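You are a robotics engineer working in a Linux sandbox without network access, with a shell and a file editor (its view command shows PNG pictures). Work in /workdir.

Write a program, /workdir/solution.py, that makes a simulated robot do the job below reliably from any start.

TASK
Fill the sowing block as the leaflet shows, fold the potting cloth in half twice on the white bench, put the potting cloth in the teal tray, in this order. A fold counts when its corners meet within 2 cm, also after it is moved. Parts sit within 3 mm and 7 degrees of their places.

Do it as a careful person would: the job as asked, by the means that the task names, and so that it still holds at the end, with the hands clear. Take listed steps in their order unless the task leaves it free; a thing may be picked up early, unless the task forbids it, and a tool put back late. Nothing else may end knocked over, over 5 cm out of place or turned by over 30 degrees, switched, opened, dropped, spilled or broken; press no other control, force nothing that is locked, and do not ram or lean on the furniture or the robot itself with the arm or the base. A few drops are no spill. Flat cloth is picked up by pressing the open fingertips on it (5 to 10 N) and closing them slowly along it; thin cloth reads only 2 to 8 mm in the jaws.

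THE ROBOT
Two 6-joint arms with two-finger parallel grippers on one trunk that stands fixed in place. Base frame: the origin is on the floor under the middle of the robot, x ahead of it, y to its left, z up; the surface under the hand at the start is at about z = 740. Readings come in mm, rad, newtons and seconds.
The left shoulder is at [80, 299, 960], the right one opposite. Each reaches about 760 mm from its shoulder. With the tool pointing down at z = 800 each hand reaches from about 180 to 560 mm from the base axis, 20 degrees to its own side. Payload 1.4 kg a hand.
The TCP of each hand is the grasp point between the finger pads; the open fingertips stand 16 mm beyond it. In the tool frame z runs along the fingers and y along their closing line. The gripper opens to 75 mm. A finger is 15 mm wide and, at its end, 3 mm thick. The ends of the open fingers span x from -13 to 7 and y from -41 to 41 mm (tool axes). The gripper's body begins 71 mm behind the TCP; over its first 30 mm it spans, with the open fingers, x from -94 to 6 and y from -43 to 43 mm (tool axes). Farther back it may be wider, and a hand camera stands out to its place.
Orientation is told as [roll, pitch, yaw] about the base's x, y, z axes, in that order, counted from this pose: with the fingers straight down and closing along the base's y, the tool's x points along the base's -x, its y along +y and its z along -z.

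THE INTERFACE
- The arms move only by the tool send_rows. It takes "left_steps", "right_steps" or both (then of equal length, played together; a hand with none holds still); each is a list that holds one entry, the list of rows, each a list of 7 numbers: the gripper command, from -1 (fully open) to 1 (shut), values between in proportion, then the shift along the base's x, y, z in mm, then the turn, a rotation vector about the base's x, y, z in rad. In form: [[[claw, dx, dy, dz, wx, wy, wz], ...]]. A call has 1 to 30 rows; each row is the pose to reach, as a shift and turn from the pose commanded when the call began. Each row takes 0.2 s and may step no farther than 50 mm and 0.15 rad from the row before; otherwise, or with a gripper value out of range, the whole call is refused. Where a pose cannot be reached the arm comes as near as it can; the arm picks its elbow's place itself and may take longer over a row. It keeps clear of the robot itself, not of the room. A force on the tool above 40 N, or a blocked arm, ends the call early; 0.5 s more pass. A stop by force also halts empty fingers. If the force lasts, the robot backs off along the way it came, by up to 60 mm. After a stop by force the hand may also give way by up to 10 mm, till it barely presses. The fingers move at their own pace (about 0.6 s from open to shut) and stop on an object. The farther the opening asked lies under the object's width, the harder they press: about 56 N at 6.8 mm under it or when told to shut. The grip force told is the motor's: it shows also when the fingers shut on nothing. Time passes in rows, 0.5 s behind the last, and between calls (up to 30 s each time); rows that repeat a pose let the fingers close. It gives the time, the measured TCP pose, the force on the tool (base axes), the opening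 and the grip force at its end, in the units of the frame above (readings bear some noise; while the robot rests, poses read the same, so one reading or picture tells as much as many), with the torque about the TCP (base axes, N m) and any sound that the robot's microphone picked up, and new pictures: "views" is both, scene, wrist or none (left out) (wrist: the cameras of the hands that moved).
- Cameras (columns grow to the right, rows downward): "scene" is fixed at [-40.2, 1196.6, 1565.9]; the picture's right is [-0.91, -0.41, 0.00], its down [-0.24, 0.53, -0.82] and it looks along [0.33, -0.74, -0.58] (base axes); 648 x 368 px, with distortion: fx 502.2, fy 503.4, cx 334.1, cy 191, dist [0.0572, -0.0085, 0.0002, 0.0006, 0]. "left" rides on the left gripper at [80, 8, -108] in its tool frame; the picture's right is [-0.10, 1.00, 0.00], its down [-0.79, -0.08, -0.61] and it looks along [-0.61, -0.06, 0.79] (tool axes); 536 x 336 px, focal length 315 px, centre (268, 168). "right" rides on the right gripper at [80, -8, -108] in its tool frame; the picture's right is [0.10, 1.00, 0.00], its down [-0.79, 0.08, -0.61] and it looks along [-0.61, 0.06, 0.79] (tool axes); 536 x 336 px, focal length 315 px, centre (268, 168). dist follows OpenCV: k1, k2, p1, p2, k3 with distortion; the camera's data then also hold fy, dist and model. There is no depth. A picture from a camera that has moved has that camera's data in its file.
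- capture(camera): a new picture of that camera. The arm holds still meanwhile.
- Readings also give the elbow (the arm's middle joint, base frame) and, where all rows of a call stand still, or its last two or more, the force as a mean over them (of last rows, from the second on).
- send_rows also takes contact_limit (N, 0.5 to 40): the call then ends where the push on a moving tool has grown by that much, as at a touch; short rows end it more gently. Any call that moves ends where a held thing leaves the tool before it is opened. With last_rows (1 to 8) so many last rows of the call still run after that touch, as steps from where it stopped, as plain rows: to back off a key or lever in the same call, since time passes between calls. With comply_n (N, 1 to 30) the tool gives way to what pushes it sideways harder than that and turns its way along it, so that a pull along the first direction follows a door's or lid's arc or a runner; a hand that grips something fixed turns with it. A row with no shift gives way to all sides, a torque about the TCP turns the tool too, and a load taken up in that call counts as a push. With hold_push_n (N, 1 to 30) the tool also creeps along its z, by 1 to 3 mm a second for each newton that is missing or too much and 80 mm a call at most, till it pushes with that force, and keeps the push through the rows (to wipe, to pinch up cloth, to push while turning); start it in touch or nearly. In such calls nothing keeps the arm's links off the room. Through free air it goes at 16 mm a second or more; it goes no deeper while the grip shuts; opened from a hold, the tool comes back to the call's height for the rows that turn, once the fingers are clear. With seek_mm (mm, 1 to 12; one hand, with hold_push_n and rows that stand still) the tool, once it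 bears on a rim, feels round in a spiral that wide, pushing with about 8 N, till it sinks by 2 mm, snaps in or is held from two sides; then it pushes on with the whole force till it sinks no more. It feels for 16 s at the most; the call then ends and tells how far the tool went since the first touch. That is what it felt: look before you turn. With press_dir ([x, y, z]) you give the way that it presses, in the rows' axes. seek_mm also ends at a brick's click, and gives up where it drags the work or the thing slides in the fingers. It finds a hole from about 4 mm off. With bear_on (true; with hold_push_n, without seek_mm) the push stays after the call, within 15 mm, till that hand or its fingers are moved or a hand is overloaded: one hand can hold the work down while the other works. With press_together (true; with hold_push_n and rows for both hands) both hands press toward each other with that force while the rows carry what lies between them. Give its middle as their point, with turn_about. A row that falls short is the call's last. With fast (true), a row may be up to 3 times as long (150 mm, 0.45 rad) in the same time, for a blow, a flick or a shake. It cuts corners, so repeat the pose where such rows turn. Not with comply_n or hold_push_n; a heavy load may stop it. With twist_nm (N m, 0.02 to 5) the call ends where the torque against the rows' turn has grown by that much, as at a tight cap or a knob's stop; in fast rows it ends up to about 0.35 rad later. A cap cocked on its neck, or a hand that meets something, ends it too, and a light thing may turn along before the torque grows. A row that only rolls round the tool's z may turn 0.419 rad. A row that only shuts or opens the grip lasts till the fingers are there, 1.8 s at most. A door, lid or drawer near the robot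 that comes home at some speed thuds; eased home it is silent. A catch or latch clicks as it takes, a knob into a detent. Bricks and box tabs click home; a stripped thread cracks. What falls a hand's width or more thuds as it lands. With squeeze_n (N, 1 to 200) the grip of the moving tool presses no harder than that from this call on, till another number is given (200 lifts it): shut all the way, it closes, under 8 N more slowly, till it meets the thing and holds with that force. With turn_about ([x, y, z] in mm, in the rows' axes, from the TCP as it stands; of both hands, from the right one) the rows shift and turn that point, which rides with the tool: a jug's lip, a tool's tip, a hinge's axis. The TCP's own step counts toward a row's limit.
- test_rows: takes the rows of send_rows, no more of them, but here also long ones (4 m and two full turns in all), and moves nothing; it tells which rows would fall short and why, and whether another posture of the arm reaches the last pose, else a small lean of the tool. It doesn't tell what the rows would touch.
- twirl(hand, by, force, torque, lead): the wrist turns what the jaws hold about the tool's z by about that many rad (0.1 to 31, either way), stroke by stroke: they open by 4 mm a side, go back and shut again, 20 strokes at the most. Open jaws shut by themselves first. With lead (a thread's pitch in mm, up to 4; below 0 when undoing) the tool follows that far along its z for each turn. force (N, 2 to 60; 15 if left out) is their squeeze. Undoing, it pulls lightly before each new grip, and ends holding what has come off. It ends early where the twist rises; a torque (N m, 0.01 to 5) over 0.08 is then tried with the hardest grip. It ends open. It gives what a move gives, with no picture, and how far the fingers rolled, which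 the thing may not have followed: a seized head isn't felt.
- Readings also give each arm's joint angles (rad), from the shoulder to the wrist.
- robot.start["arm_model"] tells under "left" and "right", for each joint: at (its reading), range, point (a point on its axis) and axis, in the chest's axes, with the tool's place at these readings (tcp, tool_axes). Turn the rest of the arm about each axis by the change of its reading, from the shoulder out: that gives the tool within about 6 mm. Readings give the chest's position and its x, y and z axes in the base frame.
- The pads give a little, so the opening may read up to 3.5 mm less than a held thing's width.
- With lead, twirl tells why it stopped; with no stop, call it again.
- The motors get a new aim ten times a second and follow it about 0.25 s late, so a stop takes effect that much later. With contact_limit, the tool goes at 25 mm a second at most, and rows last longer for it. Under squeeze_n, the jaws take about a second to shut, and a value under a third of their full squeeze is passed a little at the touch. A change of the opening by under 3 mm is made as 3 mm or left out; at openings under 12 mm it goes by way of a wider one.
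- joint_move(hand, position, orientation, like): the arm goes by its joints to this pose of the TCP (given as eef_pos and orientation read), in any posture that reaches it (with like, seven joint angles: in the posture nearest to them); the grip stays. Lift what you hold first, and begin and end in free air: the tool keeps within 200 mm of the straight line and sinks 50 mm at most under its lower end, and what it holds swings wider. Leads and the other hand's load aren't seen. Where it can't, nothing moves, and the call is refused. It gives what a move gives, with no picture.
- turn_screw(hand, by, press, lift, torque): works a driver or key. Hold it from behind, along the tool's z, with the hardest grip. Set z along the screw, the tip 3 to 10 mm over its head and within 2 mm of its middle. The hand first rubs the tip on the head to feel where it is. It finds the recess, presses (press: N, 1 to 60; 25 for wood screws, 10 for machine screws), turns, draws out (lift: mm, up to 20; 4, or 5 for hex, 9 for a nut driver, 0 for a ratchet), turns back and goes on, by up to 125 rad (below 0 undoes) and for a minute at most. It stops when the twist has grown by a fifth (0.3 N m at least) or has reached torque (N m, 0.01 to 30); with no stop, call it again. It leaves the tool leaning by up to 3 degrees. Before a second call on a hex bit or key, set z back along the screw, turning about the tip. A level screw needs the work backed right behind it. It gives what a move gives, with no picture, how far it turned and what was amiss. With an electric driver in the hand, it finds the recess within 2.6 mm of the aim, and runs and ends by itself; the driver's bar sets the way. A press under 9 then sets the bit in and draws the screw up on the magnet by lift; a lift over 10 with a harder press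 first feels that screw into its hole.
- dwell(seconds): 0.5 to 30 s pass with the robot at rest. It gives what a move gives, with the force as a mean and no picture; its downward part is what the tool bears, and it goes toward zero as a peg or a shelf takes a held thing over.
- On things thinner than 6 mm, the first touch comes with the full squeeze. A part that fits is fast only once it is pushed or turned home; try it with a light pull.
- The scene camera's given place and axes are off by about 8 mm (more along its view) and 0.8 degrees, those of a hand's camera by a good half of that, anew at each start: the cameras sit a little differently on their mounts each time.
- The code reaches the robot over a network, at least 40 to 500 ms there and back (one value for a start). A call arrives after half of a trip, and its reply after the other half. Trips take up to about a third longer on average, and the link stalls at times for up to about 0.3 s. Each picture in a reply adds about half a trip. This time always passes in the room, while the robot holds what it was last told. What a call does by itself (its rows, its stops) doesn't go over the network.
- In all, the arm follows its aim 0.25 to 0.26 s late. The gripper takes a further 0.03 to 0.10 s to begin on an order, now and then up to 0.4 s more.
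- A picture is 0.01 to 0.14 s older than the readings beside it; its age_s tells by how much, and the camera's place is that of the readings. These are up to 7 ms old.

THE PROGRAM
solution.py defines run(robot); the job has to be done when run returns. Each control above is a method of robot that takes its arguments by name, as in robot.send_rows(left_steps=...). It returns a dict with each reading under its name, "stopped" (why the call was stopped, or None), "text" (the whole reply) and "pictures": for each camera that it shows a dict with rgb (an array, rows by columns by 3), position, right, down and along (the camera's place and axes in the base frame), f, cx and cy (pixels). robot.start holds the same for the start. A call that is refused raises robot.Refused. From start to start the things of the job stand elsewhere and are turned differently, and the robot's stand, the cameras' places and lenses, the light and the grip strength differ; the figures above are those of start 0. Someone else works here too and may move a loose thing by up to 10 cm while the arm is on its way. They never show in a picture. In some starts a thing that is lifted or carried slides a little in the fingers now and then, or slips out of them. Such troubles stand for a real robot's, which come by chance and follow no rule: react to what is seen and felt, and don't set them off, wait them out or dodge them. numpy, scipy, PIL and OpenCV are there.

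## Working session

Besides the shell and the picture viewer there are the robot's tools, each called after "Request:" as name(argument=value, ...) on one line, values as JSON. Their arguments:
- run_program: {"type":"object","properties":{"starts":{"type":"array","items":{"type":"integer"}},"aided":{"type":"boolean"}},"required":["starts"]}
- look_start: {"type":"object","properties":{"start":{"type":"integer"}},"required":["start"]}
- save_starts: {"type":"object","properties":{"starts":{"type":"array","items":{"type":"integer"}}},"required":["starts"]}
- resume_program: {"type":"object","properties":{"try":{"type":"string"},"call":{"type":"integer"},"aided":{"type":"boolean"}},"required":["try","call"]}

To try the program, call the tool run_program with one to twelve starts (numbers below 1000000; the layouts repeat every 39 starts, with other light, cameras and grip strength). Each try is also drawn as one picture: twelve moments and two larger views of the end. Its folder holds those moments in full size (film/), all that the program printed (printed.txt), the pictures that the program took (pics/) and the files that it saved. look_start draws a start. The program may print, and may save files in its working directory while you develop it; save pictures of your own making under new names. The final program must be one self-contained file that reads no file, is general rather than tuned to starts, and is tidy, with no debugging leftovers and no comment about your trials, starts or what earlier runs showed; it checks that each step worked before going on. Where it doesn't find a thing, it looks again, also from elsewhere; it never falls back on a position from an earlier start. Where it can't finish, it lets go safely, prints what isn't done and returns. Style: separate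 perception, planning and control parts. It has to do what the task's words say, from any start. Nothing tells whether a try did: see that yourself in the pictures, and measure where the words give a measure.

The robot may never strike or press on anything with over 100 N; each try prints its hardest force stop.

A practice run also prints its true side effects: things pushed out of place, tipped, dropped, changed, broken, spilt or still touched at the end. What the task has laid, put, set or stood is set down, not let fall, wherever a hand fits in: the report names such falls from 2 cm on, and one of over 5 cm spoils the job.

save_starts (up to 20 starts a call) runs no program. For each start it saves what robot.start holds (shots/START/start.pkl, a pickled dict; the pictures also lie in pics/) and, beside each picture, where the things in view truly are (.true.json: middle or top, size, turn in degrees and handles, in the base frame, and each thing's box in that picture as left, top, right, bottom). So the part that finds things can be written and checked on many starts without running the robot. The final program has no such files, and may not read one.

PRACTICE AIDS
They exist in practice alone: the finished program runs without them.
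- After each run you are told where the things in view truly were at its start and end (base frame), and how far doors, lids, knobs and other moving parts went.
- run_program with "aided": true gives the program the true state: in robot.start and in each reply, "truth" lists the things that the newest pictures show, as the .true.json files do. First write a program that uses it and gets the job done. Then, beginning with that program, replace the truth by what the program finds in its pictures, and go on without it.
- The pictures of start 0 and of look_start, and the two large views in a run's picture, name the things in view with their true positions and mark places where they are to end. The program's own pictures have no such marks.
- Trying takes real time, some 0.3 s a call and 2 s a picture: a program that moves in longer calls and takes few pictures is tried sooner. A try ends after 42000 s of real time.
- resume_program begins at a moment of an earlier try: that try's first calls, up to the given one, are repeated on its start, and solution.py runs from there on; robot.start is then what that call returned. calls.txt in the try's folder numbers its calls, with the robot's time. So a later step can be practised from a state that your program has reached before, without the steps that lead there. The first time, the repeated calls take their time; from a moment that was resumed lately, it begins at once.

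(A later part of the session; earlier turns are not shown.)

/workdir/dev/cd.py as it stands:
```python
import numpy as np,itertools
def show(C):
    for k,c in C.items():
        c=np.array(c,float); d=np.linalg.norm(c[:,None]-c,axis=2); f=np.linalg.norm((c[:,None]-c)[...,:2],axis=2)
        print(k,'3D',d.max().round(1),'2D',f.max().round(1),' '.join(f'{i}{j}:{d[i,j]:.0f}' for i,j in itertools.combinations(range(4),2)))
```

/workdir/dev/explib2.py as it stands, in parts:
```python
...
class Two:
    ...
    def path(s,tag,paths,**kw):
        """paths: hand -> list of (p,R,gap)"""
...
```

```bash
cd /workdir/dev; python3 - <<'EOF'
import sys; sys.path.insert(0,'.')
from cd import show
show({1048:[[392,-396,758],[396,-402,745],[394,-397,747],[396,-392,756]],
1049:[[568,-311,758],[570,-320,745],[570,-314,747],[577,-300,752]],
1050:[[244,-366,759],[251,-369,745],[248,-365,747],[251,-362,756]],
1051:[[404,-395,758],[410,-400,745],[407,-396,747],[413,-389,756]],
1052:[[488,-318,758],[494,-324,745],[494,-319,747],[494,-317,756]],
1053:[[347,-354,757],[351,-356,745],[348,-353,747],[352,-347,756]],
1054:[[397,-410,759],[407,-414,745],[404,-412,747],[404,-404,757]],
1055:[[463,-297,760],[466,-299,745],[463,-295,747],[466,-291,757]],
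1056:[[528,-403,749],[535,-409,745],[537,-402,747],[537,-400,749]],
1057:[[527,-327,758],[535,-330,745],[534,-327,747],[535,-323,757]],
1058:[[482,-320,757],[489,-325,745],[489,-319,747],[490,-318,756]],
1059:[[393,-289,758],[397,-294,745],[394,-290,747],[401,-289,757]]})
EOF
cmp ../solution.py final_152.py && echo same
python3 blk.py 154 1048:552:298:-108 1050:524:271:-84 1058:552:247:-92 1059:507:291:82
```

```text
1048 3D 14.9 2D 10.0 01:15 02:11 03:6 12:6 13:15 23:10
1049 3D 22.3 2D 21.2 01:16 02:12 03:15 12:6 13:22 23:16
1050 3D 15.9 2D 8.1 01:16 02:13 03:9 12:5 13:13 23:10
1051 3D 15.8 2D 11.4 01:15 02:11 03:11 12:5 13:16 23:13
1052 3D 15.5 2D 8.5 01:16 02:13 03:6 12:5 13:13 23:9
1053 3D 14.2 2D 9.1 01:13 02:10 03:9 12:5 13:14 23:12
1054 3D 17.7 2D 10.8 01:18 02:14 03:9 12:4 13:16 23:13
1055 3D 15.4 2D 8.0 01:15 02:13 03:7 12:5 13:14 23:11
1056 3D 10.0 2D 9.5 01:10 02:9 03:9 12:8 13:10 23:3
1057 3D 15.6 2D 8.9 01:16 02:13 03:9 12:4 13:14 23:11
1058 3D 14.8 2D 8.6 01:15 02:12 03:8 12:6 13:13 23:9
1059 3D 14.5 2D 8.0 01:14 02:11 03:8 12:5 13:14 23:12
same
```

View /workdir/view/a.png

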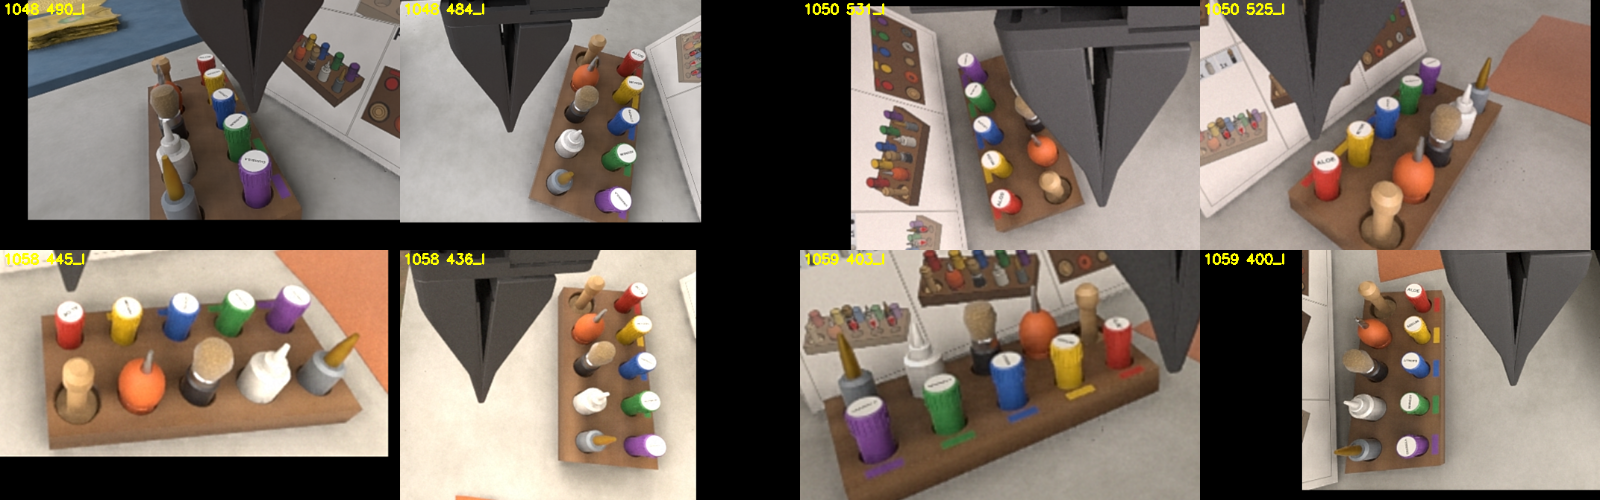

